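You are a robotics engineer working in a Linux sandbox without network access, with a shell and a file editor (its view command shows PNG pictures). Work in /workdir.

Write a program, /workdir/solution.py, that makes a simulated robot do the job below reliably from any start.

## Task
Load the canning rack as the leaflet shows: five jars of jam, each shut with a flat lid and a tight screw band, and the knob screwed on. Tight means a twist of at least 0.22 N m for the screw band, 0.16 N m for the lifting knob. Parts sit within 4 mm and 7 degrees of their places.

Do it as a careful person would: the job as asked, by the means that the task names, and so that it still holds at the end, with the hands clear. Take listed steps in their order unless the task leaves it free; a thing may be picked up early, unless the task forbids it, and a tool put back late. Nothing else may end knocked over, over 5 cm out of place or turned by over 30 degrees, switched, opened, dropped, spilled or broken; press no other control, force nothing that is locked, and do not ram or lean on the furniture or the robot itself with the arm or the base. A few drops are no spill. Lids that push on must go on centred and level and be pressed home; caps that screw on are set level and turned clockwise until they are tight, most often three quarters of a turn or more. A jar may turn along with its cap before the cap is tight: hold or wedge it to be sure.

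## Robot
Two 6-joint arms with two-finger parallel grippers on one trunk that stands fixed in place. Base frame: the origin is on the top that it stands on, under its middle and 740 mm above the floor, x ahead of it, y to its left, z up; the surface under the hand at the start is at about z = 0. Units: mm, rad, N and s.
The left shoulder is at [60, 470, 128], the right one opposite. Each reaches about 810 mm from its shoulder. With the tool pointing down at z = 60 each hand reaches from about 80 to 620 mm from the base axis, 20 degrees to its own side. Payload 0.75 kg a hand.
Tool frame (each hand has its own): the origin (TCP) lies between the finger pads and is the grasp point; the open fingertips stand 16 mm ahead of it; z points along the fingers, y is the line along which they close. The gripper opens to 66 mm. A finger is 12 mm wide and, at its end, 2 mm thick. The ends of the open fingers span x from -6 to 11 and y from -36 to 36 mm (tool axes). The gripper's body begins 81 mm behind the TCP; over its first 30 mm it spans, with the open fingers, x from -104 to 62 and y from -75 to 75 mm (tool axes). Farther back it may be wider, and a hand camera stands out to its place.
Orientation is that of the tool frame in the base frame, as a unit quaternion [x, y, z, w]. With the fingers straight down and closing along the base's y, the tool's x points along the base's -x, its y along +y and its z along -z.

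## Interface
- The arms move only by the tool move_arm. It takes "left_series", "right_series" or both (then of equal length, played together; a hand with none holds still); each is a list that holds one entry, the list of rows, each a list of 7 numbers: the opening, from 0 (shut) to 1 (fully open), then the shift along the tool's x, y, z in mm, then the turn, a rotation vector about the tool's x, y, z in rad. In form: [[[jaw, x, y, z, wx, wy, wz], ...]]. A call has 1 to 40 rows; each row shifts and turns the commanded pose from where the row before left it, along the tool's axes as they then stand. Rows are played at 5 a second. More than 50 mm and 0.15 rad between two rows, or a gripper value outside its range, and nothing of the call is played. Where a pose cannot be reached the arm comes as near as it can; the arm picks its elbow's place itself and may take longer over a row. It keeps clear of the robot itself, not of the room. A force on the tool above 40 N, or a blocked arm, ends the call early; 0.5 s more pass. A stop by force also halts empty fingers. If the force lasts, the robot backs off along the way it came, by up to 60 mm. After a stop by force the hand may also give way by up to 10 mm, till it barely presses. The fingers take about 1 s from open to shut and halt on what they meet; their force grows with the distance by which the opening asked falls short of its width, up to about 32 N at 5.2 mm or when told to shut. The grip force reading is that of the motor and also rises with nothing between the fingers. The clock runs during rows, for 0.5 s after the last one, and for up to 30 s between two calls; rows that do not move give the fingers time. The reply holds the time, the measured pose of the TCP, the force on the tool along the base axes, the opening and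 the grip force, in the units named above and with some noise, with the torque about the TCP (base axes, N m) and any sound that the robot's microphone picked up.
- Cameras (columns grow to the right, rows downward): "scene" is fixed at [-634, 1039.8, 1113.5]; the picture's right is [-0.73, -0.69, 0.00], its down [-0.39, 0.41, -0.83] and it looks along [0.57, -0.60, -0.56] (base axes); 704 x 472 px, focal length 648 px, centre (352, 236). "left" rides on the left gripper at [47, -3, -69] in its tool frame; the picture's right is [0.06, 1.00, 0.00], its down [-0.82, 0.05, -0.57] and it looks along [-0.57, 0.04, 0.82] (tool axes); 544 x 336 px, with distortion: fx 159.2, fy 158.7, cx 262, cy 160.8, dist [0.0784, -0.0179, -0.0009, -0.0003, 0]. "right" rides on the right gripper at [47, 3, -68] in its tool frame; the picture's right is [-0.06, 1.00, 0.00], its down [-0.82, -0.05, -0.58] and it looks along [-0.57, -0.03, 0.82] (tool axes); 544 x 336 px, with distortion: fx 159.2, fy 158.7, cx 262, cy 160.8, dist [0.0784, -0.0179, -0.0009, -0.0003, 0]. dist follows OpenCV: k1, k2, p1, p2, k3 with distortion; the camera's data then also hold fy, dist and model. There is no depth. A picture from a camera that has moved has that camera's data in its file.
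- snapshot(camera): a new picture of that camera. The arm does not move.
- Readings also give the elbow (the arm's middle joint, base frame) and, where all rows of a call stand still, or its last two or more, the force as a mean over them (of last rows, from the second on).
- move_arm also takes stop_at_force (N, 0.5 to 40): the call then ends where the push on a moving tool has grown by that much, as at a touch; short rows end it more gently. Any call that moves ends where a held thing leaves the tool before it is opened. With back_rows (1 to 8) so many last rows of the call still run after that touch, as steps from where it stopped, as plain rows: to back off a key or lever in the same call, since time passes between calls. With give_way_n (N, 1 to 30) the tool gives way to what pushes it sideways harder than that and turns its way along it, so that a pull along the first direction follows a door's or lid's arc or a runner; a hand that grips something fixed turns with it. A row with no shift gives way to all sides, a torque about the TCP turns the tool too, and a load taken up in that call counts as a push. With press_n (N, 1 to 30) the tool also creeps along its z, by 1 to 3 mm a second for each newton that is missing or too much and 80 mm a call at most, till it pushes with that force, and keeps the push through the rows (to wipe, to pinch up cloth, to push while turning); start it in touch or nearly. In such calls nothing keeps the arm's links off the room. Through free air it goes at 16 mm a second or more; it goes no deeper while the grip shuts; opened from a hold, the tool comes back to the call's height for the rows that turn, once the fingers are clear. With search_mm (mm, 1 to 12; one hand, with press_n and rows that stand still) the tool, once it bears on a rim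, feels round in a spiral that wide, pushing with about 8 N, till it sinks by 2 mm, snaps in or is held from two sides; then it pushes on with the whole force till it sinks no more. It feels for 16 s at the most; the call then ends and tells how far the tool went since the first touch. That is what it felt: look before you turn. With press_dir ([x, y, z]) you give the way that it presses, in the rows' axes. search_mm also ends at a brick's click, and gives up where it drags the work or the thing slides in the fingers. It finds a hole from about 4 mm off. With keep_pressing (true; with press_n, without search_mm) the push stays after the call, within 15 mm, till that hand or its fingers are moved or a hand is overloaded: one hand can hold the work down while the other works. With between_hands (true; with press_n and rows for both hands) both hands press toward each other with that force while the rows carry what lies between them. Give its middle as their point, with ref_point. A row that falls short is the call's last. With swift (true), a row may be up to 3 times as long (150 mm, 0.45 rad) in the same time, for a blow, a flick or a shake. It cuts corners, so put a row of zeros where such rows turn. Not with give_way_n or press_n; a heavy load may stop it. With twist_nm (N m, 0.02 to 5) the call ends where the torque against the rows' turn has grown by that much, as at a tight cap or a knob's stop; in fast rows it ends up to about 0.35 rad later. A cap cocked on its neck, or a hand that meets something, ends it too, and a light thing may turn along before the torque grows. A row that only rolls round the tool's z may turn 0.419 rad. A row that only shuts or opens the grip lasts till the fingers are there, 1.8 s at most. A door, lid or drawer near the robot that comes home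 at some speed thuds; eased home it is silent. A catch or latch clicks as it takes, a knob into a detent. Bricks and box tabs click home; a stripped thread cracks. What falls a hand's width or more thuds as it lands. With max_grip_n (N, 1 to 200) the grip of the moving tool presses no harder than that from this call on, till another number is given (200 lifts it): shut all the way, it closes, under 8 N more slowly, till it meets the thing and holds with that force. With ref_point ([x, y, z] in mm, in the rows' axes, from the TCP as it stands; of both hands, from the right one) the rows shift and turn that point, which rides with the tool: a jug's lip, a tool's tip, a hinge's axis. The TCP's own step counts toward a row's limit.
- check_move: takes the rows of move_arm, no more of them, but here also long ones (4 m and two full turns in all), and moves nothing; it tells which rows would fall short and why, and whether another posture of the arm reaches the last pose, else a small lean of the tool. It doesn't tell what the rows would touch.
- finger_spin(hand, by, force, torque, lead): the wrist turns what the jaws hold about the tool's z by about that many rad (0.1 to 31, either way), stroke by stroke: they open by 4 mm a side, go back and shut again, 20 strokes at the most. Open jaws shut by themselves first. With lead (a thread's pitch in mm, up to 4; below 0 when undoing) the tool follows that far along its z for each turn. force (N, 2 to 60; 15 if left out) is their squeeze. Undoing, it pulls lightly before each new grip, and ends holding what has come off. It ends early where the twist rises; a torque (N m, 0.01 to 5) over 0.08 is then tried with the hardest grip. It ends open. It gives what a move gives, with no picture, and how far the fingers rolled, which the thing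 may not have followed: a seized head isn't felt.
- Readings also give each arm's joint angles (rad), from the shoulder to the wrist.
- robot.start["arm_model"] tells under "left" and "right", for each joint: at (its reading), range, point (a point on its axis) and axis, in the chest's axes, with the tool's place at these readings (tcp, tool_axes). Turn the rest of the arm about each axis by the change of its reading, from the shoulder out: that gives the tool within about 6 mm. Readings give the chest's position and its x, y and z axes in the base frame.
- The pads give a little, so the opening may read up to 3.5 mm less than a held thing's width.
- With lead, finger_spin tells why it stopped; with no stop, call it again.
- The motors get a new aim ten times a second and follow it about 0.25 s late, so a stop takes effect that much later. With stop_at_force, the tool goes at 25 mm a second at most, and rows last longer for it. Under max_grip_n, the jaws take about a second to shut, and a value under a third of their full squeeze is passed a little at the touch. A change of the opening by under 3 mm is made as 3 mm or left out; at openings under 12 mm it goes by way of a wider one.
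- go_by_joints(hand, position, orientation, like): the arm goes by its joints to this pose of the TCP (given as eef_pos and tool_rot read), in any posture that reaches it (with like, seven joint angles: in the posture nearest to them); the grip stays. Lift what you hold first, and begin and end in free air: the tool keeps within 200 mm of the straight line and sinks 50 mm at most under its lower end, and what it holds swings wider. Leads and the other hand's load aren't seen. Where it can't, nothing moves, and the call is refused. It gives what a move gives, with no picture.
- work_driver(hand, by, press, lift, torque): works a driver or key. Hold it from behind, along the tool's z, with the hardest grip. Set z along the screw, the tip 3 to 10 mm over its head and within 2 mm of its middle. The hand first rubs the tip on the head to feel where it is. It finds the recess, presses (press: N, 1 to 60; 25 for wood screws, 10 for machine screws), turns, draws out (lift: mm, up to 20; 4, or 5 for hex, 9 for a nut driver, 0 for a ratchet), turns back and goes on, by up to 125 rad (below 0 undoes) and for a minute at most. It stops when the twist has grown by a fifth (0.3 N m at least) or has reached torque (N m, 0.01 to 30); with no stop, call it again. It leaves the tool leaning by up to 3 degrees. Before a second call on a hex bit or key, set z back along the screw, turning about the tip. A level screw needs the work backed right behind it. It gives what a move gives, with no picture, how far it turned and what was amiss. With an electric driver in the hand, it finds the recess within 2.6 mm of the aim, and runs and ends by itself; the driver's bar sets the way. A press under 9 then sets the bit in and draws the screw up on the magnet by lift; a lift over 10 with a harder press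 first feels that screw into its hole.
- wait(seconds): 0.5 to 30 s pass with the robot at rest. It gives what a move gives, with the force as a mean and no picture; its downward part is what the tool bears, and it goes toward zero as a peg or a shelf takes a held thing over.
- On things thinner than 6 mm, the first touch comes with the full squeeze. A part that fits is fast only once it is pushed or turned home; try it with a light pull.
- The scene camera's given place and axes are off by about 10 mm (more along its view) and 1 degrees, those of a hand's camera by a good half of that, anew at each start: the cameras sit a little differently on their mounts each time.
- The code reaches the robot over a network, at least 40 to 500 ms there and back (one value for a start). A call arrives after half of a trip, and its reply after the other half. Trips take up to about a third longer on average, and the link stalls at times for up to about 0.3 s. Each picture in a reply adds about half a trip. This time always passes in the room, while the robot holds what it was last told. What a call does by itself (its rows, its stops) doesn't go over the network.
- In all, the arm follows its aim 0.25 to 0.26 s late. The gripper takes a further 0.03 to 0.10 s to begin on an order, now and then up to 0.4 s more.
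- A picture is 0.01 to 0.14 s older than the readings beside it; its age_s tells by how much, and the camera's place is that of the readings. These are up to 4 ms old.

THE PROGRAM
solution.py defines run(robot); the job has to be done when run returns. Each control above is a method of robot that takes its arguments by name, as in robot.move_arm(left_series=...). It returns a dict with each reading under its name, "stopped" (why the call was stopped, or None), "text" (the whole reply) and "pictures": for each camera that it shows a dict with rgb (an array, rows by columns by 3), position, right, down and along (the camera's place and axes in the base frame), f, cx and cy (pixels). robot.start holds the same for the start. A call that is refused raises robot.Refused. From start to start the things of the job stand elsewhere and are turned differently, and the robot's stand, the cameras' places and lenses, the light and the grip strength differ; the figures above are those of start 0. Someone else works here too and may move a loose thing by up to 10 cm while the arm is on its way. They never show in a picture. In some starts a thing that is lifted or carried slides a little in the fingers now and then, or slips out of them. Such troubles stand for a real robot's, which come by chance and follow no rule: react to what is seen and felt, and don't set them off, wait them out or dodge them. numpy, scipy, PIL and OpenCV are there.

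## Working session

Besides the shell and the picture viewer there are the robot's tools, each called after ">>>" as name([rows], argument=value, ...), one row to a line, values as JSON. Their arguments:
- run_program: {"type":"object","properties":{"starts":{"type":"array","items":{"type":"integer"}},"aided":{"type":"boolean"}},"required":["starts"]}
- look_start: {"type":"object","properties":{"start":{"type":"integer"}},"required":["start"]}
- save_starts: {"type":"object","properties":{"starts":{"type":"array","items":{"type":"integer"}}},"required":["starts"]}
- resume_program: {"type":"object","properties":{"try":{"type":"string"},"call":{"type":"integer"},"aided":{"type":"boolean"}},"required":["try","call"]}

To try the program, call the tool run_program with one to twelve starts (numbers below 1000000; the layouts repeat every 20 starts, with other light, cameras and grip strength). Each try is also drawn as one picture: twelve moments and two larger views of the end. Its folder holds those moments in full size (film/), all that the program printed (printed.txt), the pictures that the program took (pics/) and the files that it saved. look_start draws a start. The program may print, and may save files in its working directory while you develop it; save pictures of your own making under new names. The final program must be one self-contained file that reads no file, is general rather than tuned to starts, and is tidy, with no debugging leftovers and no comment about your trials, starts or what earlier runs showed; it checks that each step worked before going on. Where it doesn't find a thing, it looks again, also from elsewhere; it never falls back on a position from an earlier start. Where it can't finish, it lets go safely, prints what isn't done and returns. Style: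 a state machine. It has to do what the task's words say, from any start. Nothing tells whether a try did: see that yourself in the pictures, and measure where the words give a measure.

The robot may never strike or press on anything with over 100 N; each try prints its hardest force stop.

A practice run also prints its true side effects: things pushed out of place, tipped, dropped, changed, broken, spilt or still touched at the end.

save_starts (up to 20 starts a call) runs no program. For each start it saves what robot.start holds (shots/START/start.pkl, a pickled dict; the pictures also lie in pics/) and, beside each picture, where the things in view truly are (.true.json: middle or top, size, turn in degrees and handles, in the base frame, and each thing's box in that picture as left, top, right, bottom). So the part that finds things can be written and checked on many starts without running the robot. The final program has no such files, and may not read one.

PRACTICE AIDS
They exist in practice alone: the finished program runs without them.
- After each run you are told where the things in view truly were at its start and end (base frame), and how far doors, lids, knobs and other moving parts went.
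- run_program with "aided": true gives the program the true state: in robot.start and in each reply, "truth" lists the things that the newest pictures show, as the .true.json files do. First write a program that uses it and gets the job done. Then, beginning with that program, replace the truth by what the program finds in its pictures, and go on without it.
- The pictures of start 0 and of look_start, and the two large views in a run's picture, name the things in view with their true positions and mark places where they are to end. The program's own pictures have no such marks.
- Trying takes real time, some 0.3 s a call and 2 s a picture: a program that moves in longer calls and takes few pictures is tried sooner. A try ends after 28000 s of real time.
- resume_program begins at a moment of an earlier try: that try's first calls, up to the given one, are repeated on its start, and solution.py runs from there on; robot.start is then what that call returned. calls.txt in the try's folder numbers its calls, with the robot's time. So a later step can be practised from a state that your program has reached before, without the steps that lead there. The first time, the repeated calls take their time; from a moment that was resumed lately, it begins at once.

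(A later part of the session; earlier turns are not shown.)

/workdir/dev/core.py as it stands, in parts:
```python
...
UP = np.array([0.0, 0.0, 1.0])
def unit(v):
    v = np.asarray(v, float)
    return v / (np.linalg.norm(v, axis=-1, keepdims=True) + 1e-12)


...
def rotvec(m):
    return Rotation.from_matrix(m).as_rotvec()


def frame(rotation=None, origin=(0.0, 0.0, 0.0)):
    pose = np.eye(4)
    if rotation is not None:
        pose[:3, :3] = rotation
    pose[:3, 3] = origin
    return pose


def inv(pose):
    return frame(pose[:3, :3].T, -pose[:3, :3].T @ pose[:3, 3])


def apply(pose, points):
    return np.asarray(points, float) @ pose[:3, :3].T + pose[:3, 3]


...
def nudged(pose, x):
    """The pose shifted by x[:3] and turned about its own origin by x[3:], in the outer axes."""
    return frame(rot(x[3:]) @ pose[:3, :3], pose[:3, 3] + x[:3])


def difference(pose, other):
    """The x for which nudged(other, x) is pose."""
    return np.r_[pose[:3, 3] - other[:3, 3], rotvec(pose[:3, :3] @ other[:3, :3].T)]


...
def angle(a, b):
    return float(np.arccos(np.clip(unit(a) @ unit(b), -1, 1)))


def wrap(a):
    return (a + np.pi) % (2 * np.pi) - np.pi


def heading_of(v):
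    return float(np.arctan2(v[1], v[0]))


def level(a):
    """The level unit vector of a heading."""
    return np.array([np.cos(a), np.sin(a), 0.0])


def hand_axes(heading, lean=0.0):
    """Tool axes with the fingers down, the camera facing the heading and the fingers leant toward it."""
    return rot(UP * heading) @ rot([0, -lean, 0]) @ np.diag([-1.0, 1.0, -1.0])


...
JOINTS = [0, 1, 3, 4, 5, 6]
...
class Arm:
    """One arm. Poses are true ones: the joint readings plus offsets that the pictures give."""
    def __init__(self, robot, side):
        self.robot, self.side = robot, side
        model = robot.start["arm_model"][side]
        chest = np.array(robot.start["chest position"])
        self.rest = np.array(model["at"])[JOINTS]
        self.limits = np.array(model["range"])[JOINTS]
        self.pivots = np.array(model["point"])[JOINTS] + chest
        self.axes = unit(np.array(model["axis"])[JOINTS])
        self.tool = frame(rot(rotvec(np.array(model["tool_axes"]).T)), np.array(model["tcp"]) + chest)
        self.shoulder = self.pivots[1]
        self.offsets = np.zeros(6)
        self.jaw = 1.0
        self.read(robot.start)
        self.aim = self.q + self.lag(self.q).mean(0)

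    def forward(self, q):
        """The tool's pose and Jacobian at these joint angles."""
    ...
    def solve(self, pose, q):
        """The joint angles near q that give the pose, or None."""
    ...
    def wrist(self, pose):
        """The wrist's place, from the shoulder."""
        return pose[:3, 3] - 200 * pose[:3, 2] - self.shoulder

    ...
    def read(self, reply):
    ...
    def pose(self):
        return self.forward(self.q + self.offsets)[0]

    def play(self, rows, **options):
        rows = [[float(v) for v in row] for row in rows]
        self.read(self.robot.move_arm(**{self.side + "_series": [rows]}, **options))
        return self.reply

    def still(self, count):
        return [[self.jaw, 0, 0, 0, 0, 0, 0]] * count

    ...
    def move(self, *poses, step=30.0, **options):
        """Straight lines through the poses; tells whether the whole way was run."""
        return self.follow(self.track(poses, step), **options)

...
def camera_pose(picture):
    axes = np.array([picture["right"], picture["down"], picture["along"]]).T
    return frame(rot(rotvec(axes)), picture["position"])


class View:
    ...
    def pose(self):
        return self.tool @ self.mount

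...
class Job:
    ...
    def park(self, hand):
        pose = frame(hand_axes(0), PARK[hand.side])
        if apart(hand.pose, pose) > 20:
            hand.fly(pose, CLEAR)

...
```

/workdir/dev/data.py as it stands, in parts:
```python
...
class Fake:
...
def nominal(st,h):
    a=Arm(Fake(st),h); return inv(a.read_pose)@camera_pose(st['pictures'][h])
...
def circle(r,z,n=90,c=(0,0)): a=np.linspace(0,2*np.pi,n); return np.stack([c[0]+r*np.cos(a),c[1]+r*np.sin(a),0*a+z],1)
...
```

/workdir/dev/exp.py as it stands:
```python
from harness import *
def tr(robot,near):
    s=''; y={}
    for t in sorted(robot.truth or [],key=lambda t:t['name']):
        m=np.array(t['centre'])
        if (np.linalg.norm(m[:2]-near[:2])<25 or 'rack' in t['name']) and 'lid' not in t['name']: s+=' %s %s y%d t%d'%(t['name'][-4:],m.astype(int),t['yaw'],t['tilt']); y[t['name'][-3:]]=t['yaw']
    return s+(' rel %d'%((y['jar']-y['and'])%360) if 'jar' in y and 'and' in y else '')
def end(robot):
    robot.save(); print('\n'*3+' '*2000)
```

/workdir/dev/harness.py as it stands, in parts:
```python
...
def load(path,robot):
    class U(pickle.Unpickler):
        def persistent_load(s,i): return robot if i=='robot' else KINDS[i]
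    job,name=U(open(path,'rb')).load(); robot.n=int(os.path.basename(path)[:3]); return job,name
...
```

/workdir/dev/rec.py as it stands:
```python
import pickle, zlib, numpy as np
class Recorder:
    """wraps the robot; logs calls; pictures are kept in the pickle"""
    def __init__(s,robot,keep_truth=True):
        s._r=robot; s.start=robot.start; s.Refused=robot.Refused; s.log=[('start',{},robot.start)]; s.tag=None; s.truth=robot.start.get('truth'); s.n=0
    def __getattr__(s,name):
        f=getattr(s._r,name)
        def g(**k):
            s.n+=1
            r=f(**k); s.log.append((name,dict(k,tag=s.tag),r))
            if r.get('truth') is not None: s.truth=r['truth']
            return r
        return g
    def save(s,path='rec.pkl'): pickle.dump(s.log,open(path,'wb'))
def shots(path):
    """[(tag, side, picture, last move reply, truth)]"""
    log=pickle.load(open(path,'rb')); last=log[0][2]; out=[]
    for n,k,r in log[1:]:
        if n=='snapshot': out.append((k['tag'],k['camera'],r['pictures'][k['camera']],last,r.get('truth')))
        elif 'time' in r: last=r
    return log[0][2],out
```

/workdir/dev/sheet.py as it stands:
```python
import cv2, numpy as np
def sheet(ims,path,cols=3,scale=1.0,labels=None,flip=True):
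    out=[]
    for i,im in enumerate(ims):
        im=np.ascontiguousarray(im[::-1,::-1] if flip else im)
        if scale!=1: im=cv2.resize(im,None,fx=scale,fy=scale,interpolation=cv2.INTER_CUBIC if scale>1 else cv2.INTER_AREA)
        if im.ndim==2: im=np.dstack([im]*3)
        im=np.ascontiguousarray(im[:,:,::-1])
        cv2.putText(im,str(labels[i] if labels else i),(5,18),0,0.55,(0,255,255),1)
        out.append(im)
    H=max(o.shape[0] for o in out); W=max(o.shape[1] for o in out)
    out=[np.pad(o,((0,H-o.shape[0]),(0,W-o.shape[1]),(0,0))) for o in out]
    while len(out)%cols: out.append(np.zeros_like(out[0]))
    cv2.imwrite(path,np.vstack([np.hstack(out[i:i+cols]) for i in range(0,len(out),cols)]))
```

View /workdir/v/a.png

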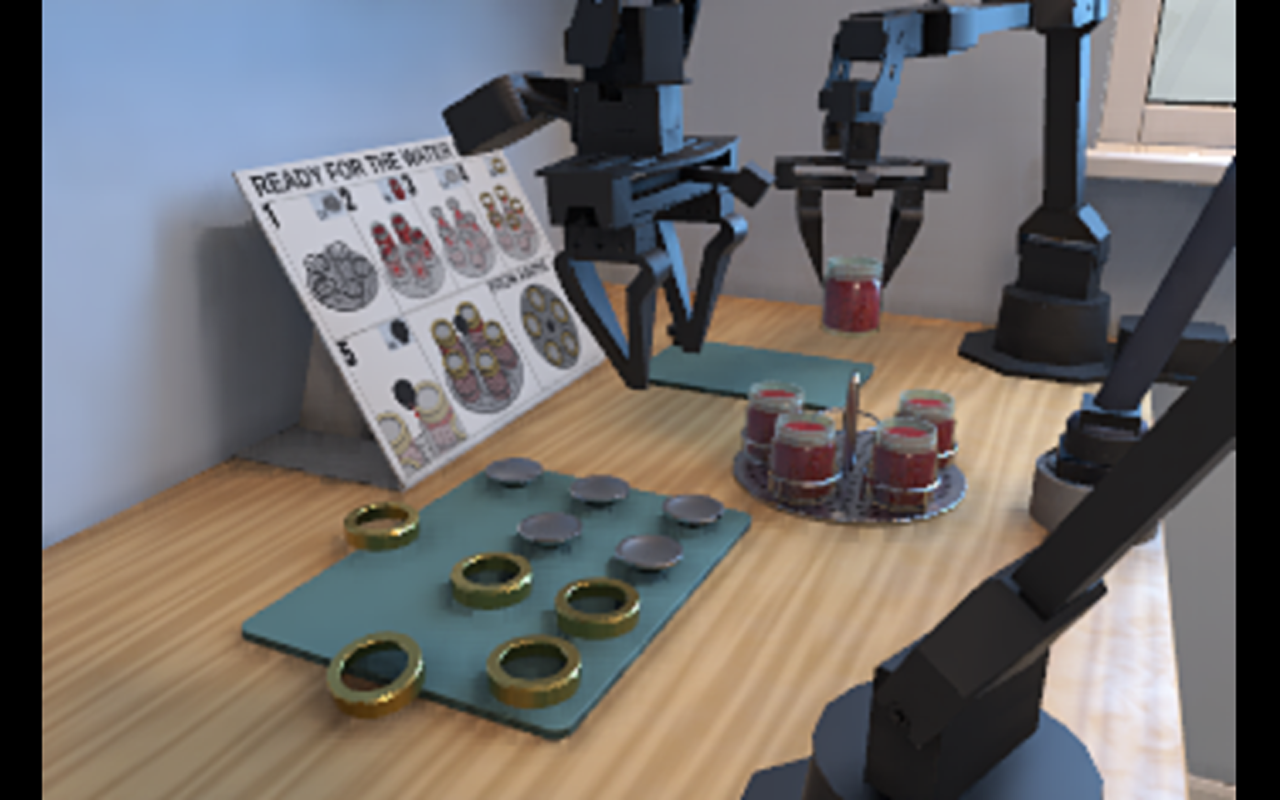

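```bash
cd /workdir
cat > dev/geo.py <<'EOF'
import sys; sys.path.insert(0,'/workdir/dev')
from data import *
log=pickle.load(open('/workdir/runs/013_start3/rec.pkl','rb')); st=pickle.load(open('/workdir/runs/008_start3/rec.pkl','rb'))[0][2]
A={s:Arm(Fake(st),s) for s in('left','right')}
def box(x,y,z,step=7):
    g=np.meshgrid(*[np.linspace(a,b,int(np.ceil(abs(b-a)/step))+1) for a,b in(x,y,z)]); return np.stack(g,-1).reshape(-1,3)
def gp(w):
    p=[(x,s*y,16-h) for h in range(0,97,4) for s in(1,-1) for x in np.linspace(max(-2.3-.365*h,-28),min(7.5+.2*h,20),3+h//8) for y in np.linspace(w/2+.1*h,w/2+min(2+.44*h,34),2+h//12)]
    return np.vstack([p,box((-28,22),(-75,75),(-81,-108)),box((-106,-20),(-25,25),(-94,-140)),box((30,62),(-16,16),(-57,-88)),box((-28,28),(-35,35),(-108,-220))])
def posture(a,pose,flip=False):
    w=a.wrist(pose); q=a.posture(frame(hand_axes(heading_of(w)),w+a.shoulder-200*UP))
    if q is None: return None
    P,J=a.forward(q); f,ax=J[3:,3],J[3:,4]; z=pose[:3,2]
    was,now=unit(np.cross(f,P[:3,2])),unit(np.cross(f,z))*(-1 if flip else 1)
    q[3]+=np.arctan2(np.cross(was,now)@f,was@now); q[4]=angle(f*np.sign(f@w),z)*(-1 if flip else 1)
    P,J=a.forward(q); q[5]=wrap(q[5]+rotvec(pose[:3,:3]@P[:3,:3].T)@J[3:,5])
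    return a.solve(pose,q)
def obst(points,posts):
    posts=np.array(posts); return np.maximum(np.linalg.norm(points[:,None,:2]-posts[:,:2],axis=2)-posts[:,2],points[:,2:]-posts[:,3]).min(0)
if __name__=='__main__':
  C=np.array([200,-10,0.]); 
  for ph in (0,10):
    al=np.radians(ph+np.array([0,72,144,-144,-72])); jars=[C+70*level(a) for a in al]
    for a,j in zip(al,jars):
        H,T=('left','right') if a>=0 else ('right','left'); s=1 if a>=0 else -1
        for ap in (35,45,55,70,90,110,120,130):
            if abs(ap-abs(np.degrees(a)))>46 or (abs(abs(np.degrees(a))-72)<20 and ap not in(55,70)): continue
            d=np.radians(ap)*s; phi=np.radians(18); ax=hand_axes(d+np.pi,np.pi/2-phi); hp=frame(ax,j+44*UP-ax@[2.6,0,11])
            q=posture(A[H],hp); ax=hand_axes(d,np.radians(22)); tp=frame(ax,j+69*UP-ax@[2.6,0,13]); qt=posture(A[T],tp)
            oth=[(*k[:2],28.6,77) for k in jars if k is not j]; ph_=apply(hp,gp(66))
            g=obst(ph_,oth+[(0,0,52,70),(0,0,40,900),(*C[:2],104,7),(*C[:2],999,0)]); gt=obst(apply(tp,gp(66)),oth+[(*C[:2],6,100),(0,0,40,900)])
            hh=min(cKDTree(ph_).query(apply(nudged(tp,np.r_[0,0,0,0,0,t]),gp(60)))[0].min() for t in(-.15,0,.15))
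            print('a%4.0f ap%4d'%(np.degrees(a),ap*s),'jars %.0f mast %.0f plate %.0f table %.0f | T %.0f hh %.0f'%(g[:4].min(),g[4:6].min(),g[6],g[7],gt.min(),hh),None if q is None else np.degrees(q).round(),None if qt is None else np.degrees(qt).round())
EOF
python3 dev/geo.py
```

```text
a   0 ap  35 jars 11 mast 193 plate 31 table 9 | T 10 hh 8 [  44.   51.   72.   69.   89. -124.] [ 71.  21.  92. -17.  50.  44.]
a   0 ap  45 jars 3 mast 189 plate 26 table 9 | T 11 hh 8 [  44.   45.   84.   75.   80. -128.] [ 69.  20.  94. -12.  47.  31.]
a  72 ap  55 jars 19 mast 150 plate 31 table 9 | T 8 hh 8 [  42.   30.  115.   85.   71. -143.] [ 76.  28.  81. -10.  51.  26.]
a  72 ap  70 jars 23 mast 145 plate 31 table 9 | T 8 hh 8 [  44.   25.  127.  103.   63. -151.] [73. 27. 82. -2. 49.  4.]
a 144 ap 110 jars 12 mast 34 plate 31 table 9 | T 10 hh 8 [  87.   18.  142. -160.   53.  173.] [ 76.  22.  91.  16.  50. -43.]
a 144 ap 120 jars 17 mast 22 plate 31 table 9 | T 8 hh 8 [  94.   20.  139. -140.   55.  166.] [ 74.  23.  89.  19.  54. -55.]
a 144 ap 130 jars 19 mast 6 plate 31 table 9 | T 8 hh 8 [  99.   22.  134. -122.   57.  158.] [ 73.  25.  86.  22.  59. -66.]
a-144 ap-110 jars 12 mast 48 plate 31 table 9 | T 10 hh 8 [  86.   17.  146. -161.   56.  174.] [ 76.  25.  86.  15.  52. -42.]
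a-144 ap-120 jars 17 mast 35 plate 31 table 9 | T 8 hh 8 [  94.   18.  143. -141.   57.  167.] [ 75.  27.  83.  19.  56. -54.]
a-144 ap-130 jars 19 mast 22 plate 31 table 9 | T 8 hh 8 [ 100.   20.  138. -122.   59.  161.] [ 74.  29.  80.  21.  60. -65.]
a -72 ap -55 jars 19 mast 158 plate 31 table 9 | T 8 hh 8 [  40.   29.  118.   84.   72. -145.] [ 76.  32.  74. -10.  54.  26.]
a -72 ap -70 jars 23 mast 152 plate 31 table 9 | T 8 hh 8 [  42.   23.  130.  101.   64. -152.] [74. 31. 76. -2. 51.  5.]
a  10 ap  35 jars 16 mast 193 plate 31 table 9 | T 8 hh 8 [  43.   49.   75.   69.   89. -126.] [ 71.  23.  89. -16.  51.  45.]
a  10 ap  45 jars 11 mast 189 plate 31 table 9 | T 10 hh 8 [  43.   43.   87.   75.   80. -129.] [ 70.  22.  91. -12.  48.  31.]
a  10 ap  55 jars 3 mast 185 plate 26 table 9 | T 11 hh 8 [  43.   39.   97.   83.   72. -133.] [68. 21. 92. -7. 46. 17.]
a  82 ap  55 jars 15 mast 140 plate 31 table 9 | T 8 hh 8 [  43.   29.  118.   86.   71. -145.] [ 77.  28.  81. -10.  51.  27.]
a  82 ap  70 jars 20 mast 135 plate 31 table 9 | T 8 hh 8 [  46.   24.  129.  105.   62. -152.] [75. 27. 82. -2. 49.  6.]
a 154 ap 110 jars 4 mast 23 plate 26 table 9 | T 11 hh 8 [  88.   19.  140. -158.   52.  172.] [ 76.  20.  95.  16.  48. -43.]
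a 154 ap 120 jars 12 mast 11 plate 31 table 9 | T 10 hh 8 [  95.   21.  137. -138.   54.  164.] [ 75.  21.  92.  20.  52. -55.]
a 154 ap 130 jars 17 mast -5 plate 31 table 9 | T 8 hh 8 [ 100.   23.  132. -120.   57.  157.] [ 74.  23.  89.  22.  57. -67.]
a-134 ap -90 jars 4 mast 76 plate 26 table 9 | T 11 hh 8 [  66.   16.  147.  153.   57. -172.] [ 79.  25.  86.   6.  48. -15.]
a-134 ap-110 jars 17 mast 61 plate 31 table 9 | T 8 hh 8 [  84.   16.  148. -164.   56.  175.] [ 76.  27.  82.  15.  53. -42.]
a-134 ap-120 jars 19 mast 47 plate 31 table 9 | T 8 hh 8 [  92.   17.  145. -143.   57.  169.] [ 74.  29.  80.  19.  57. -54.]
a-134 ap-130 jars 22 mast 32 plate 31 table 9 | T 8 hh 8 [  98.   19.  140. -124.   59.  162.] [ 73.  31.  76.  21.  62. -65.]
a -62 ap -55 jars 21 mast 167 plate 31 table 9 | T 8 hh 8 [  39.   30.  116.   83.   73. -144.] [75. 32. 75. -9. 53. 24.]
a -62 ap -70 jars 21 mast 161 plate 31 table 9 | T 8 hh 8 [  41.   25.  127.  100.   64. -151.] [73. 31. 76. -1. 51.  3.]
```

```bash
cd /workdir; cat > solution.py <<'EOF'
import sys; sys.path.insert(0,'/workdir/dev')
from exp import *
def posture(a,pose,flip=False):
    w=a.wrist(pose); q=a.posture(frame(hand_axes(heading_of(w)),w+a.shoulder-200*UP))
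    if q is None: return None
    P,J=a.forward(q); f,ax=J[3:,3],J[3:,4]; z=pose[:3,2]
    was,now=unit(np.cross(f,P[:3,2])),unit(np.cross(f,z))*(-1 if flip else 1)
    q[3]+=np.arctan2(np.cross(was,now)@f,was@now); q[4]=angle(f*np.sign(f@w),z)*(-1 if flip else 1)
    P,J=a.forward(q); q[5]=wrap(q[5]+rotvec(pose[:3,:3]@P[:3,:3].T)@J[3:,5])
    return a.solve(pose,q)
def goto(h,q):
    P=h.forward(q)[0]; r=h.robot.go_by_joints(hand=h.side,position=P[:3,3].tolist(),orientation=Rotation.from_matrix(P[:3,:3]).as_quat().tolist(),like=np.insert(q,2,0).tolist()); h.read(r); h.aim=q.copy(); return r
def raw(h,dq,n=4,still=0):
    rows=[]
    for i in range(n):
        leg=inv(h.forward(h.aim)[0])@h.forward(h.aim+dq/n)[0]; h.aim=h.aim+dq/n; rows.append([h.jaw,*leg[:3,3],*rotvec(leg[:3,:3])])
    return h.play(rows+h.still(still))
def run(robot):
    robot=Recorder(robot); job,name=load('/workdir/runs/008_start3/ck/371.pkl',robot)
    try:
        h=job.left; job.park(h); h=job.right
        def show(t): print(t,'%.1f'%h.reply['time'],(h.aim-h.q)*1e3,h.force)
        for pose,flip in ((frame(hand_axes(1.1),(270,-10,200)),False),(frame(hand_axes(np.pi-1.0,1.15),(300,-140,160)),True),(frame(hand_axes(np.pi-1.0,1.15),(300,-140,160)),False)):
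            q=posture(h,pose,flip); print('Q',np.degrees(q)); goto(h,q); show('go')
            for s in (1,-1):
                raw(h,np.full(6,.04*s)); show('mv%d'%s)
                for t in (.5,1,3,10): h.read(robot.wait(seconds=t)); show('  w')
            for s in (1,1,1,1,1,1,-1,-1,-1,-1,-1,-1):
                raw(h,np.full(6,.004*s),1,1); show('st%d'%s)
    except Exception: traceback.print_exc(file=sys.stdout)
    end(robot)
EOF
```

```text
(no output)
```

>>> resume_program(try="008_start3", call=371)

```text
start 3: the program ran to its end; ended at 695 s after 70 calls; force stops 0; side effects: none; picture: runs/014_start3/film.png
truly, at the start (base frame, mm): canning rack middle [371.0, -35.0, 50.0], turned -93.0 degrees; canning jar middle [286.0, -203.0, 41.0], turned 88.0 degrees; flat lid middle [297.0, 154.0, 19.0], turned 87.0 degrees; canning jar middle [372.0, -206.0, 41.0], turned 88.0 degrees; flat lid middle [381.0, 149.0, 19.0], turned 87.0 degrees; canning jar middle [458.0, -209.0, 41.0], turned 88.0 degrees; flat lid middle [465.0, 145.0, 19.0], turned 87.0 degrees; canning jar middle [260.0, -317.0, 41.0], turned 20.0 degrees; flat lid middle [301.0, 235.0, 19.0], turned 87.0 degrees; canning jar middle [381.0, -333.0, 41.0], turned 56.0 degrees; flat lid middle [385.0, 231.0, 19.0], turned 87.0 degrees; screw band middle [305.0, 317.0, 16.0], turned 87.0 degrees; screw band middle [389.0, 313.0, 16.0], turned 87.0 degrees; screw band middle [510.0, 274.0, 16.0], turned -118.0 degrees; screw band middle [310.0, 399.0, 16.0], turned 87.0 degrees; screw band middle [396.0, 439.0, 14.0], turned 66.0 degrees
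truly, at the end (base frame, mm): canning rack middle [207.0, -5.0, 50.0], turned -93.0 degrees; canning jar middle [233.0, 60.0, 39.0], turned 122.0 degrees; flat lid middle [148.0, -44.0, 72.0], turned 61.0 degrees; canning jar middle [153.0, 37.0, 39.0], turned -38.0 degrees; flat lid middle [233.0, 60.0, 72.0], turned 67.0 degrees; canning jar middle [148.0, -44.0, 39.0], turned 76.0 degrees; flat lid middle [153.0, 38.0, 72.0], turned 94.0 degrees; canning jar middle [276.0, -8.0, 39.0], turned 115.0 degrees; flat lid middle [225.0, -72.0, 72.0], turned 57.0 degrees; canning jar middle [226.0, -72.0, 39.0], turned -98.0 degrees; flat lid middle [276.0, -8.0, 72.0], turned 103.0 degrees; screw band middle [276.0, -8.0, 74.0], turned 57.0 degrees; screw band middle [148.0, -44.0, 74.0], turned 102.0 degrees; screw band middle [151.0, 31.0, 77.0], turned -126.0 degrees; screw band middle [226.0, -72.0, 74.0], turned 53.0 degrees; screw band middle [236.0, 56.0, 75.0], turned 76.0 degrees
1  1.5]
st1 689.0 [ 2.33 -2.99 -1.19 12.31  3.25 -2.73] [0.7 0.1 2.9]
st-1 690.0 [-1.28 -6.6  -7.68  5.46  0.3  -0.8 ] [-2.9 -1.6  1.9]
st-1 691.0 [ -3.69  -9.76 -10.99   4.4    2.02  -5.67] [-1.8 -0.8 -0.7]
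st-1 692.1 [ -2.51 -14.41 -14.81   1.75  -0.04  -5.92] [-0.8 -1.  -2.8]
st-1 693.1 [ -1.55 -17.58 -10.01   6.03  -1.01   0.27] [ 3.5  0.6 -2.1]
st-1 694.1 [ -2.96 -22.76  -8.12   5.19  -3.86  -6.13] [ 1.7  0.7 -2.9]
st-1 695.1 [ -2.53 -26.24 -10.31   7.07  -1.86  -6.77] [ 0.9  0.2 -5.4]
```

```bash
cd /workdir/runs/014_start3; grep -v '^left_\|^chest\|^ *$' printed.txt
```

```text
Q [65.46 32.09 48.47 -0.   99.48  2.38]
go 537.9 [ -0.95  -4.73 -18.01   2.15   4.43  -0.59] [ -7.4 -14.9  -5.1]
mv1 539.4 [ 2.61 -6.76  1.62  3.18  0.58  0.56] [ 0.6 -0.2  2.3]
  w 540.5 [ 2.22 -8.02  1.92  3.57 -1.23  0.22] [ 0.01 -0.25  2.62]
  w 542.1 [ 1.94 -7.04 -0.79  3.55  0.5  -0.01] [-0.02 -0.44  2.12]
  w 545.7 [ 2.08 -9.25 -0.69  2.81 -1.79  0.03] [-0.41 -1.33  1.76]
  w 556.3 [  1.65 -12.24  -1.58   2.01  -2.28  -0.46] [-0.7  -2.29  0.9 ]
mv-1 557.8 [ -2.03 -40.37  -3.51  -1.56  -8.27  -5.63] [ 0.6  1.4 -4.4]
  w 558.9 [ -1.61 -42.36   2.68  -3.22 -11.33  -5.47] [ 0.47  1.54 -4.92]
  w 560.8 [ -1.28 -40.41   2.37  -2.06 -11.33  -4.97] [ 0.8   2.41 -4.28]
  w 564.4 [ -1.15 -38.84   4.11  -2.6  -11.86  -4.92] [ 1.2   3.28 -3.5 ]
  w 575.0 [ -0.96 -34.64   6.79  -2.6  -11.52  -7.49] [ 1.68  4.05 -1.91]
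st1 576.0 [  2.16 -29.39  -3.69   1.41  -1.49   0.11] [ 3.7  8.7 -0.8]
st1 577.0 [ -0.36 -27.03  -0.67   7.3    1.24  -2.13] [ 5.5 14.1  2.4]
st1 578.0 [ -0.64 -21.74  -4.17   6.48   4.84  -2.06] [1.9 4.5 0.1]
st1 579.1 [  2.64 -17.31  -1.43   5.15  -1.34   0.41] [-0.9 -3.6 -1.8]
st1 580.2 [ -0.23 -12.56   0.02   5.16  -0.35  -3.05] [2.  1.2 2.1]
st1 581.2 [  0.54 -10.46  -3.5    2.46   0.51  -0.45] [ -6.  -13.1  -4.4]
st-1 582.2 [ -1.52 -15.49  -3.19  -3.44  -2.85  -1.13] [ -7.2 -13.3  -5.6]
st-1 583.2 [ -2.75 -19.71  -0.03  -2.56  -7.32  -1.7 ] [ -5.7 -11.9  -5.5]
st-1 584.2 [ -1.12 -23.97  -6.75  -3.67   2.05   0.49] [ 7.1 15.7  5.5]
st-1 585.2 [ -0.41 -26.92  -9.28  -5.6    1.53   1.49] [ 4.5 10.7  1.9]
st-1 586.2 [ -2.83 -29.74  -4.54  -5.43  -3.     1.33] [-0.7 -2.8 -4.5]
st-1 587.2 [ -2.73 -35.31  -5.02   0.25  -5.72  -1.62] [ 4.9 11.4  1.9]
Q [  27.54   13.95  109.   -113.13  -81.17   57.72]
go 591.9 [ -2.6  -24.54  -2.97   1.5  -11.02   3.57] [ 9.6  6.1 -3.9]
mv1 593.3 [ 2.47 -1.11 -3.14  8.48 -1.08 -0.26] [ 1.9 -0.6  3.6]
  w 594.5 [ 2.38 -1.01 -4.13  8.17 -2.55 -0.85] [ 1.51 -0.15  4.02]
  w 596.1 [ 1.79 -1.67 -4.23  9.2  -2.47 -1.59] [ 1.13 -0.43  3.58]
  w 599.7 [ 2.17 -3.89 -5.53  6.83 -1.9   0.91] [ 0.6  -0.66  3.18]
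  w 610.3 [ 1.73 -6.93 -6.39  6.55 -1.36  2.9 ] [-0.9  -0.52  2.2 ]
mv-1 611.7 [ -3.19 -30.41 -10.09   4.19  -4.55  -5.32] [ 1.   1.6 -7.1]
  w 612.9 [ -3.77 -30.44  -7.78   6.6   -2.12  -3.42] [ 3.19  2.22 -5.18]
  w 614.5 [ -3.45 -28.69  -9.45   5.01  -4.03  -2.48] [ 3.31  2.38 -5.23]
  w 618.1 [ -2.6  -27.47  -7.56   5.51  -3.06  -3.24] [ 3.29  2.29 -4.8 ]
  w 628.7 [ -2.11 -23.56  -5.75   6.43  -3.99  -3.16] [ 3.04  1.96 -3.69]
st1 629.9 [  1.34 -18.65  -5.42   7.28  -4.55  -2.42] [ 8.3  2.4 -1.7]
st1 631.0 [  1.54 -16.12  -2.7    7.66  -0.67   0.31] [ 5.2  2.2 -0.2]
st1 632.0 [  1.73 -11.66  -2.05   7.23  -0.18   3.32] [3.9 1.2 2.8]
st1 633.0 [ 3.92 -6.57 -7.28  2.6  -1.71  5.3 ] [2.5 0.6 1.7]
st1 634.0 [ 2.2  -4.7  -4.19  5.56 -0.28  4.24] [-1.8 -2.   2.6]
st1 635.1 [ 3.21 -7.09 -4.48  3.05 -0.6   6.17] [2.5 0.8 2.6]
st-1 636.1 [ -1.04 -10.43  -8.8    0.08  -4.75   2.43] [0.8 1.  0.4]
st-1 637.1 [ -1.37 -13.19 -12.94   5.97  -7.52  -0.22] [-2.4 -0.7 -2.4]
st-1 638.2 [ -1.37 -17.71 -14.72   4.09  -7.72  -1.22] [-0.2  0.6 -4.6]
st-1 639.2 [ -1.14 -22.94 -10.72   5.2   -0.33  -3.5 ] [ 0.2  1.2 -4.1]
st-1 640.2 [ -2.12 -26.34 -13.39   3.04  -3.81  -1.65] [ 0.7  2.2 -5.4]
st-1 641.2 [ -2.38 -25.4  -12.18   3.34  -2.34  -1.8 ] [-0.7  1.4 -5.6]
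Q [  27.55   13.95  109.     66.88   81.15 -122.29]
go 645.9 [ -2.9  -30.2    4.27  11.41   3.17  -7.93] [ 9.8  6.2 -2.9]
mv1 647.3 [ 2.    1.11 -6.61  6.27 10.13  4.47] [0.8 0.3 3.7]
  w 648.4 [ 1.83  1.87 -7.8   5.97 11.53  3.42] [0.64 0.11 3.03]
  w 650.0 [ 1.72  0.46 -8.04  5.04  9.65  6.02] [0.59 0.04 3.04]
  w 653.6 [ 1.42  0.41 -9.05  4.9  10.42  3.61] [0.06 0.02 2.65]
  w 664.2 [  0.81  -0.96 -12.11   2.72   8.61   5.02] [-0.51 -0.52  1.97]
mv-1 665.7 [ -2.23 -26.48 -13.19   2.76  -1.82  -8.71] [ 1.5  0.  -5.7]
  w 666.8 [ -1.94 -26.61 -10.55   7.29  -2.05  -6.02] [ 1.06  0.   -5.73]
  w 668.4 [ -1.43 -27.2   -8.96   6.21  -2.03  -5.57] [ 1.5   0.49 -5.4 ]
  w 672.0 [ -2.07 -24.15  -8.1    7.67   0.74  -6.84] [ 1.72  0.7  -4.62]
  w 682.6 [ -1.66 -20.45  -5.72   7.12   2.4   -5.92] [ 2.41  1.09 -3.57]
st1 683.6 [  1.91 -15.8   -3.89   7.28   6.57  -0.48] [ 5.2  3.  -1.4]
st1 684.8 [  2.1  -12.59  -6.32   8.7    2.16   0.95] [1.1 0.4 1.1]
st1 685.9 [ 4.57 -9.39 -1.81 12.89  4.24  1.29] [ 5.5  1.7 -0.3]
st1 686.9 [ 3.84 -5.21 -1.98 10.38  5.3   0.52] [2.1 1.3 2.4]
st1 688.0 [ 1.88 -5.51 -2.57  8.63  1.67 -1.46] [-0.6 -1.1  1.5]
st1 689.0 [ 2.33 -2.99 -1.19 12.31  3.25 -2.73] [0.7 0.1 2.9]
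st-1 690.0 [-1.28 -6.6  -7.68  5.46  0.3  -0.8 ] [-2.9 -1.6  1.9]
st-1 691.0 [ -3.69  -9.76 -10.99   4.4    2.02  -5.67] [-1.8 -0.8 -0.7]
st-1 692.1 [ -2.51 -14.41 -14.81   1.75  -0.04  -5.92] [-0.8 -1.  -2.8]
st-1 693.1 [ -1.55 -17.58 -10.01   6.03  -1.01   0.27] [ 3.5  0.6 -2.1]
st-1 694.1 [ -2.96 -22.76  -8.12   5.19  -3.86  -6.13] [ 1.7  0.7 -2.9]
st-1 695.1 [ -2.53 -26.24 -10.31   7.07  -1.86  -6.77] [ 0.9  0.2 -5.4]
```

```bash
cd /workdir; python3 - <<'EOF'
import sys; sys.path.insert(0,'dev')
from data import *
np.set_printoptions(precision=4,suppress=True,linewidth=200)
log=pickle.load(open('runs/014_start3/rec.pkl','rb'))
for n,k,r in log[3:14]: print(n,r['time'],r['right_joint angles'],r['right_eef_pos'],r['right_tool_rot'])
log=pickle.load(open('runs/008_start3/rec.pkl','rb')); a=Arm(Fake(log[0][2]),'right'); nominal=inv(a.read_pose)@camera_pose(log[0][2]['pictures']['right'])
print(log[0][2]['arm_model']['right'])
D=[];E=[]
for i,(n,k,r) in enumerate(log):
    if n=='move_arm' and 'right_series' in k:
        a.read(r); q=np.array(r['right_joint angles'])[JOINTS]; D.append(difference(a.read_pose,a.forward(q)[0]))
    if n=='snapshot' and k['camera']=='right':
        p=r['pictures']['right']; E.append(difference(inv(a.read_pose)@camera_pose(p),nominal))
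print({k:v for k,v in r.items() if k!='pictures'}); print({k:v for k,v in p.items() if k!='rgb'})
print(np.mean(D,0),np.std(D,0)); print(np.median(E,0),np.std(E,0))
EOF
```

```text
move_arm 539.4 [1.18, 0.607, 0.0, 0.883, 0.037, 1.777, 0.082] [241.6, -10.4, 166.3] [-0.523, 0.85, -0.022, -0.061]
wait 540.5 [1.18, 0.607, 0.0, 0.885, 0.037, 1.777, 0.082] [241.4, -10.6, 165.8] [-0.523, 0.85, -0.023, -0.062]
wait 542.1 [1.18, 0.609, 0.0, 0.885, 0.037, 1.777, 0.082] [241.2, -10.7, 165.5] [-0.523, 0.85, -0.023, -0.062]
wait 545.7 [1.18, 0.609, 0.0, 0.887, 0.037, 1.778, 0.082] [241.0, -11.0, 164.5] [-0.523, 0.85, -0.024, -0.064]
wait 556.3 [1.182, 0.613, 0.0, 0.888, 0.037, 1.778, 0.082] [240.6, -11.0, 162.8] [-0.523, 0.85, -0.025, -0.066]
move_arm 557.8 [1.145, 0.602, 0.0, 0.846, 0.003, 1.745, 0.049] [268.9, -9.2, 178.6] [-0.521, 0.853, -0.014, -0.022]
wait 558.9 [1.145, 0.6, 0.0, 0.845, 0.002, 1.745, 0.049] [269.0, -8.7, 179.4] [-0.521, 0.853, -0.013, -0.022]
wait 560.8 [1.145, 0.6, 0.0, 0.845, 0.002, 1.747, 0.049] [269.3, -9.0, 180.3] [-0.521, 0.853, -0.013, -0.021]
wait 564.4 [1.145, 0.599, 0.0, 0.843, 0.002, 1.747, 0.049] [269.3, -8.9, 181.6] [-0.521, 0.853, -0.012, -0.02]
wait 575.0 [1.143, 0.595, 0.0, 0.84, 0.002, 1.747, 0.047] [269.5, -8.7, 184.5] [-0.52, 0.854, -0.01, -0.017]
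move_arm 576.0 [1.145, 0.595, 0.0, 0.853, 0.002, 1.742, 0.045] [268.6, -9.6, 180.9] [-0.522, 0.853, -0.012, -0.02]
{'at': [0.94352, 0.52796, 0.0, 0.73304, 0.0, 1.89822, 0.93794], 'range': [[-3.05433, 3.05433], [-1.81514, 1.22173], [0.0, 0.0], [0.03491, 3.10669], [-3.05433, 3.05433], [-1.8326, 2.19911], [-3.05433, 3.05433]], 'point': [[60.0, -470.0, -48.0], [60.0, -470.0, 0.0], [60.0, -470.0, 0.0], [178.9, -306.0, 229.2], [290.7, -151.8, 290.2], [346.6, -74.7, 320.7], [345.5, -76.2, 215.9]], 'axis': [[0.0, 0.0, 1.0], [-0.8096, 0.587, 0.0], [0.0, 0.0, 0.0], [-0.8096, 0.587, 0.0], [0.559, 0.771, 0.3049], [-0.8096, 0.587, 0.0001], [-0.0104, -0.0143, -0.9998]], 'slides': [False, False, False, False, False, False, False], 'tcp': [344.6, -77.5, 120.9], 'tool_axes': [[-0.9999, -0.0047, 0.0097], [-0.0048, 0.9999, -0.0142], [-0.0096, -0.0143, -0.9999]]}
{'stopped': None, 'text': 'taken', 'taken': ''}
{'position': array([208.9, -32.1, 220.7]), 'right': array([0.959 , 0.2819, 0.028 ]), 'down': array([ 0.2238, -0.8148,  0.5348]), 'along': array([ 0.1737, -0.5067, -0.8445]), 'f': 159.2, 'cx': 262.0, 'cy': 160.8, 'fy': 158.7, 'dist': array([ 0.0784, -0.0179, -0.0009, -0.0003,  0.    ]), 'model': 'radial', 'age_s': 0.103}
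[ 0.058  -0.0117  0.0301  0.0001  0.     -0.0002] [0.2793 0.2517 0.3676 0.0013 0.0011 0.0012]
[-0.5005  0.2348 -0.032   0.0007 -0.0002 -0.0007] [0.4451 0.3362 0.1589 0.0011 0.0011 0.001 ]
```

```bash
cd /workdir
cat dev/data.py | head -50; python3 - <<'EOF'
import sys,glob; sys.path.insert(0,'dev')
from data import *
np.set_printoptions(precision=4,suppress=True,linewidth=200)
log=pickle.load(open('runs/008_start3/rec.pkl','rb')); st=log[0][2]; a=Arm(Fake(st),'right'); nominal=inv(a.tool)@camera_pose(st['pictures']['right'])
print(st['right_joint angles'],st['right_eef_pos'],a.tool[:3,3],st['chest position'],nominal[:3,3])
E=[]
for i,(n,k,r) in enumerate(log):
    if n=='move_arm' and 'right_series' in k: a.read(r)
    if n=='snapshot' and k['camera']=='right':
        p=r['pictures']['right']; E.append(difference(inv(a.read_pose)@camera_pose(p),nominal))
print(np.median(E,0),np.std(E,0))
# leaflet foot in all layouts
ims=[]
for f in sorted(glob.glob('runs/00[67]_start*/rec.pkl'),key=lambda s:int(s.split('start')[1][:2])):
    st=pickle.load(open(f,'rb'))[0][2]; p=st['pictures']['scene']; P=camera_pose(p)
    x,y=np.meshgrid(np.arange(750,-50,-2.5),np.arange(600,-600,-2.5),indexing='ij'); L=apply(inv(P),np.stack([x,y,0*x],-1)); uv=(L[...,:2]/L[...,2:]*p['f']+[p['cx'],p['cy']]).astype('f4')
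    im=cv2.remap(p['rgb'],uv,None,cv2.INTER_LINEAR)[...,::-1].copy()
    for xx in (400,500): cv2.line(im,(0,int((750-xx)/2.5)),(480,int((750-xx)/2.5)),(0,0,255),1)
    cv2.line(im,(240,0),(240,320),(0,0,255),1); cv2.circle(im,(240,220),42,(255,0,0),1); cv2.putText(im,f.split('start')[1][:2],(5,20),0,.7,(255,255,255),2); ims.append(cv2.resize(im,(384,256),interpolation=cv2.INTER_AREA))
cv2.imwrite('v/a.png',np.vstack([np.hstack(ims[i:i+4]) for i in range(0,20,4)]))
EOF
```

```text
import sys,glob,pickle,os,types; sys.path.insert(0,'/workdir/dev')
from core import *
from rec import shots
from sheet import sheet
np.set_printoptions(precision=2,suppress=True,linewidth=200)
def files(): return sorted(glob.glob('/workdir/runs/00[67]_*/rec.pkl'))
class Fake:
    def __init__(s,start): s.start=start
def nominal(st,h):
    a=Arm(Fake(st),h); return inv(a.read_pose)@camera_pose(st['pictures'][h])
def truth_all(st,S):
    known=[]
    for T in [st['truth']]+[s[4] for s in S]:
        for t in T or []:
            if not any(k['name']==t['name'] and np.linalg.norm(np.array(k['centre'])-t['centre'])<20 for k in known): known.append(t)
    return known
def views(f):
    M=pickle.load(open('/workdir/dev/mounts.pkl','rb')); st,S=shots(f); out=[]
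    arms={h:Arm(Fake(st),h) for h in('left','right')}; nom={h:nominal(st,h) for h in arms}
    for tag,h,pic,r,T in [('start',h,st['pictures'][h],st,None) for h in arms]+S:
        a=arms[h]; a.read(r); tool=camera_pose(pic)@inv(nom[h]); v=View(pic,tool,M[f,h],r[h+'_width'])
        v.q=a.solve(tool,a.q); v.tag=tag; v.side=h; v.arm=a; v.read=tool; v.raw=pic['rgb']; out.append(v)
    return out,truth_all(st,S)
def cviews(f):
    V,T=views(f); x=pickle.load(open('/workdir/dev/offsets.pkl','rb'))[f]
    for v in V: v.tool=v.arm.forward(v.q+(x[:6] if v.side=='left' else x[6:12]))[0]
    t=[t for t in T if t['name']=='canning rack'][0]
    r0=frame(rot(UP*np.radians(t['yaw'])),[*t['centre'][:2],0]); r=nudged(r0,np.r_[x[12:14],0,0,0,x[14]]); W=r@inv(r0)
    for t in T+[v.tag[1] for v in V if not isinstance(v.tag,str)]: t['c']=apply(W,t['centre'])
    return V,T,r
def circle(r,z,n=90,c=(0,0)): a=np.linspace(0,2*np.pi,n); return np.stack([c[0]+r*np.cos(a),c[1]+r*np.sin(a),0*a+z],1)
def crop(v,centre,half,zoom,lines=(),gamma=.8,dots=()):
    c=np.round(v.project(np.array(centre,float))).astype(int); M=np.array([[zoom,0,zoom*(half-c[0])+zoom/2-.5],[0,zoom,zoom*(half-c[1])+zoom/2-.5]],float)
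    im=cv2.warpAffine((255*(v.raw/255.)**gamma).astype('u1'),M,(int(2*half*zoom),)*2,flags=cv2.INTER_CUBIC)
    for k,uv in enumerate(lines):
        for p in (uv@M[:,:2].T+M[:,2]).round().astype(int): cv2.circle(im,tuple(int(t) for t in p),1 if zoom>5 else 0,[(0,255,0),(0,255,255),(255,255,0),(255,0,255),(80,80,255),(255,255,255)][k%6],-1)
    return im
[0.944, 0.527, 0.0, 0.733, 0.0, 1.899, 0.937] [344.7, -77.4, 248.9] [344.6 -77.5 248.9] [-0.0, 0.0, 128.0] [ 47.5482   3.1425 -68.6944]
[-0.3806  0.2118 -0.0126  0.0009 -0.0006  0.0005] [0.4451 0.3362 0.1589 0.0011 0.0011 0.001 ]
```

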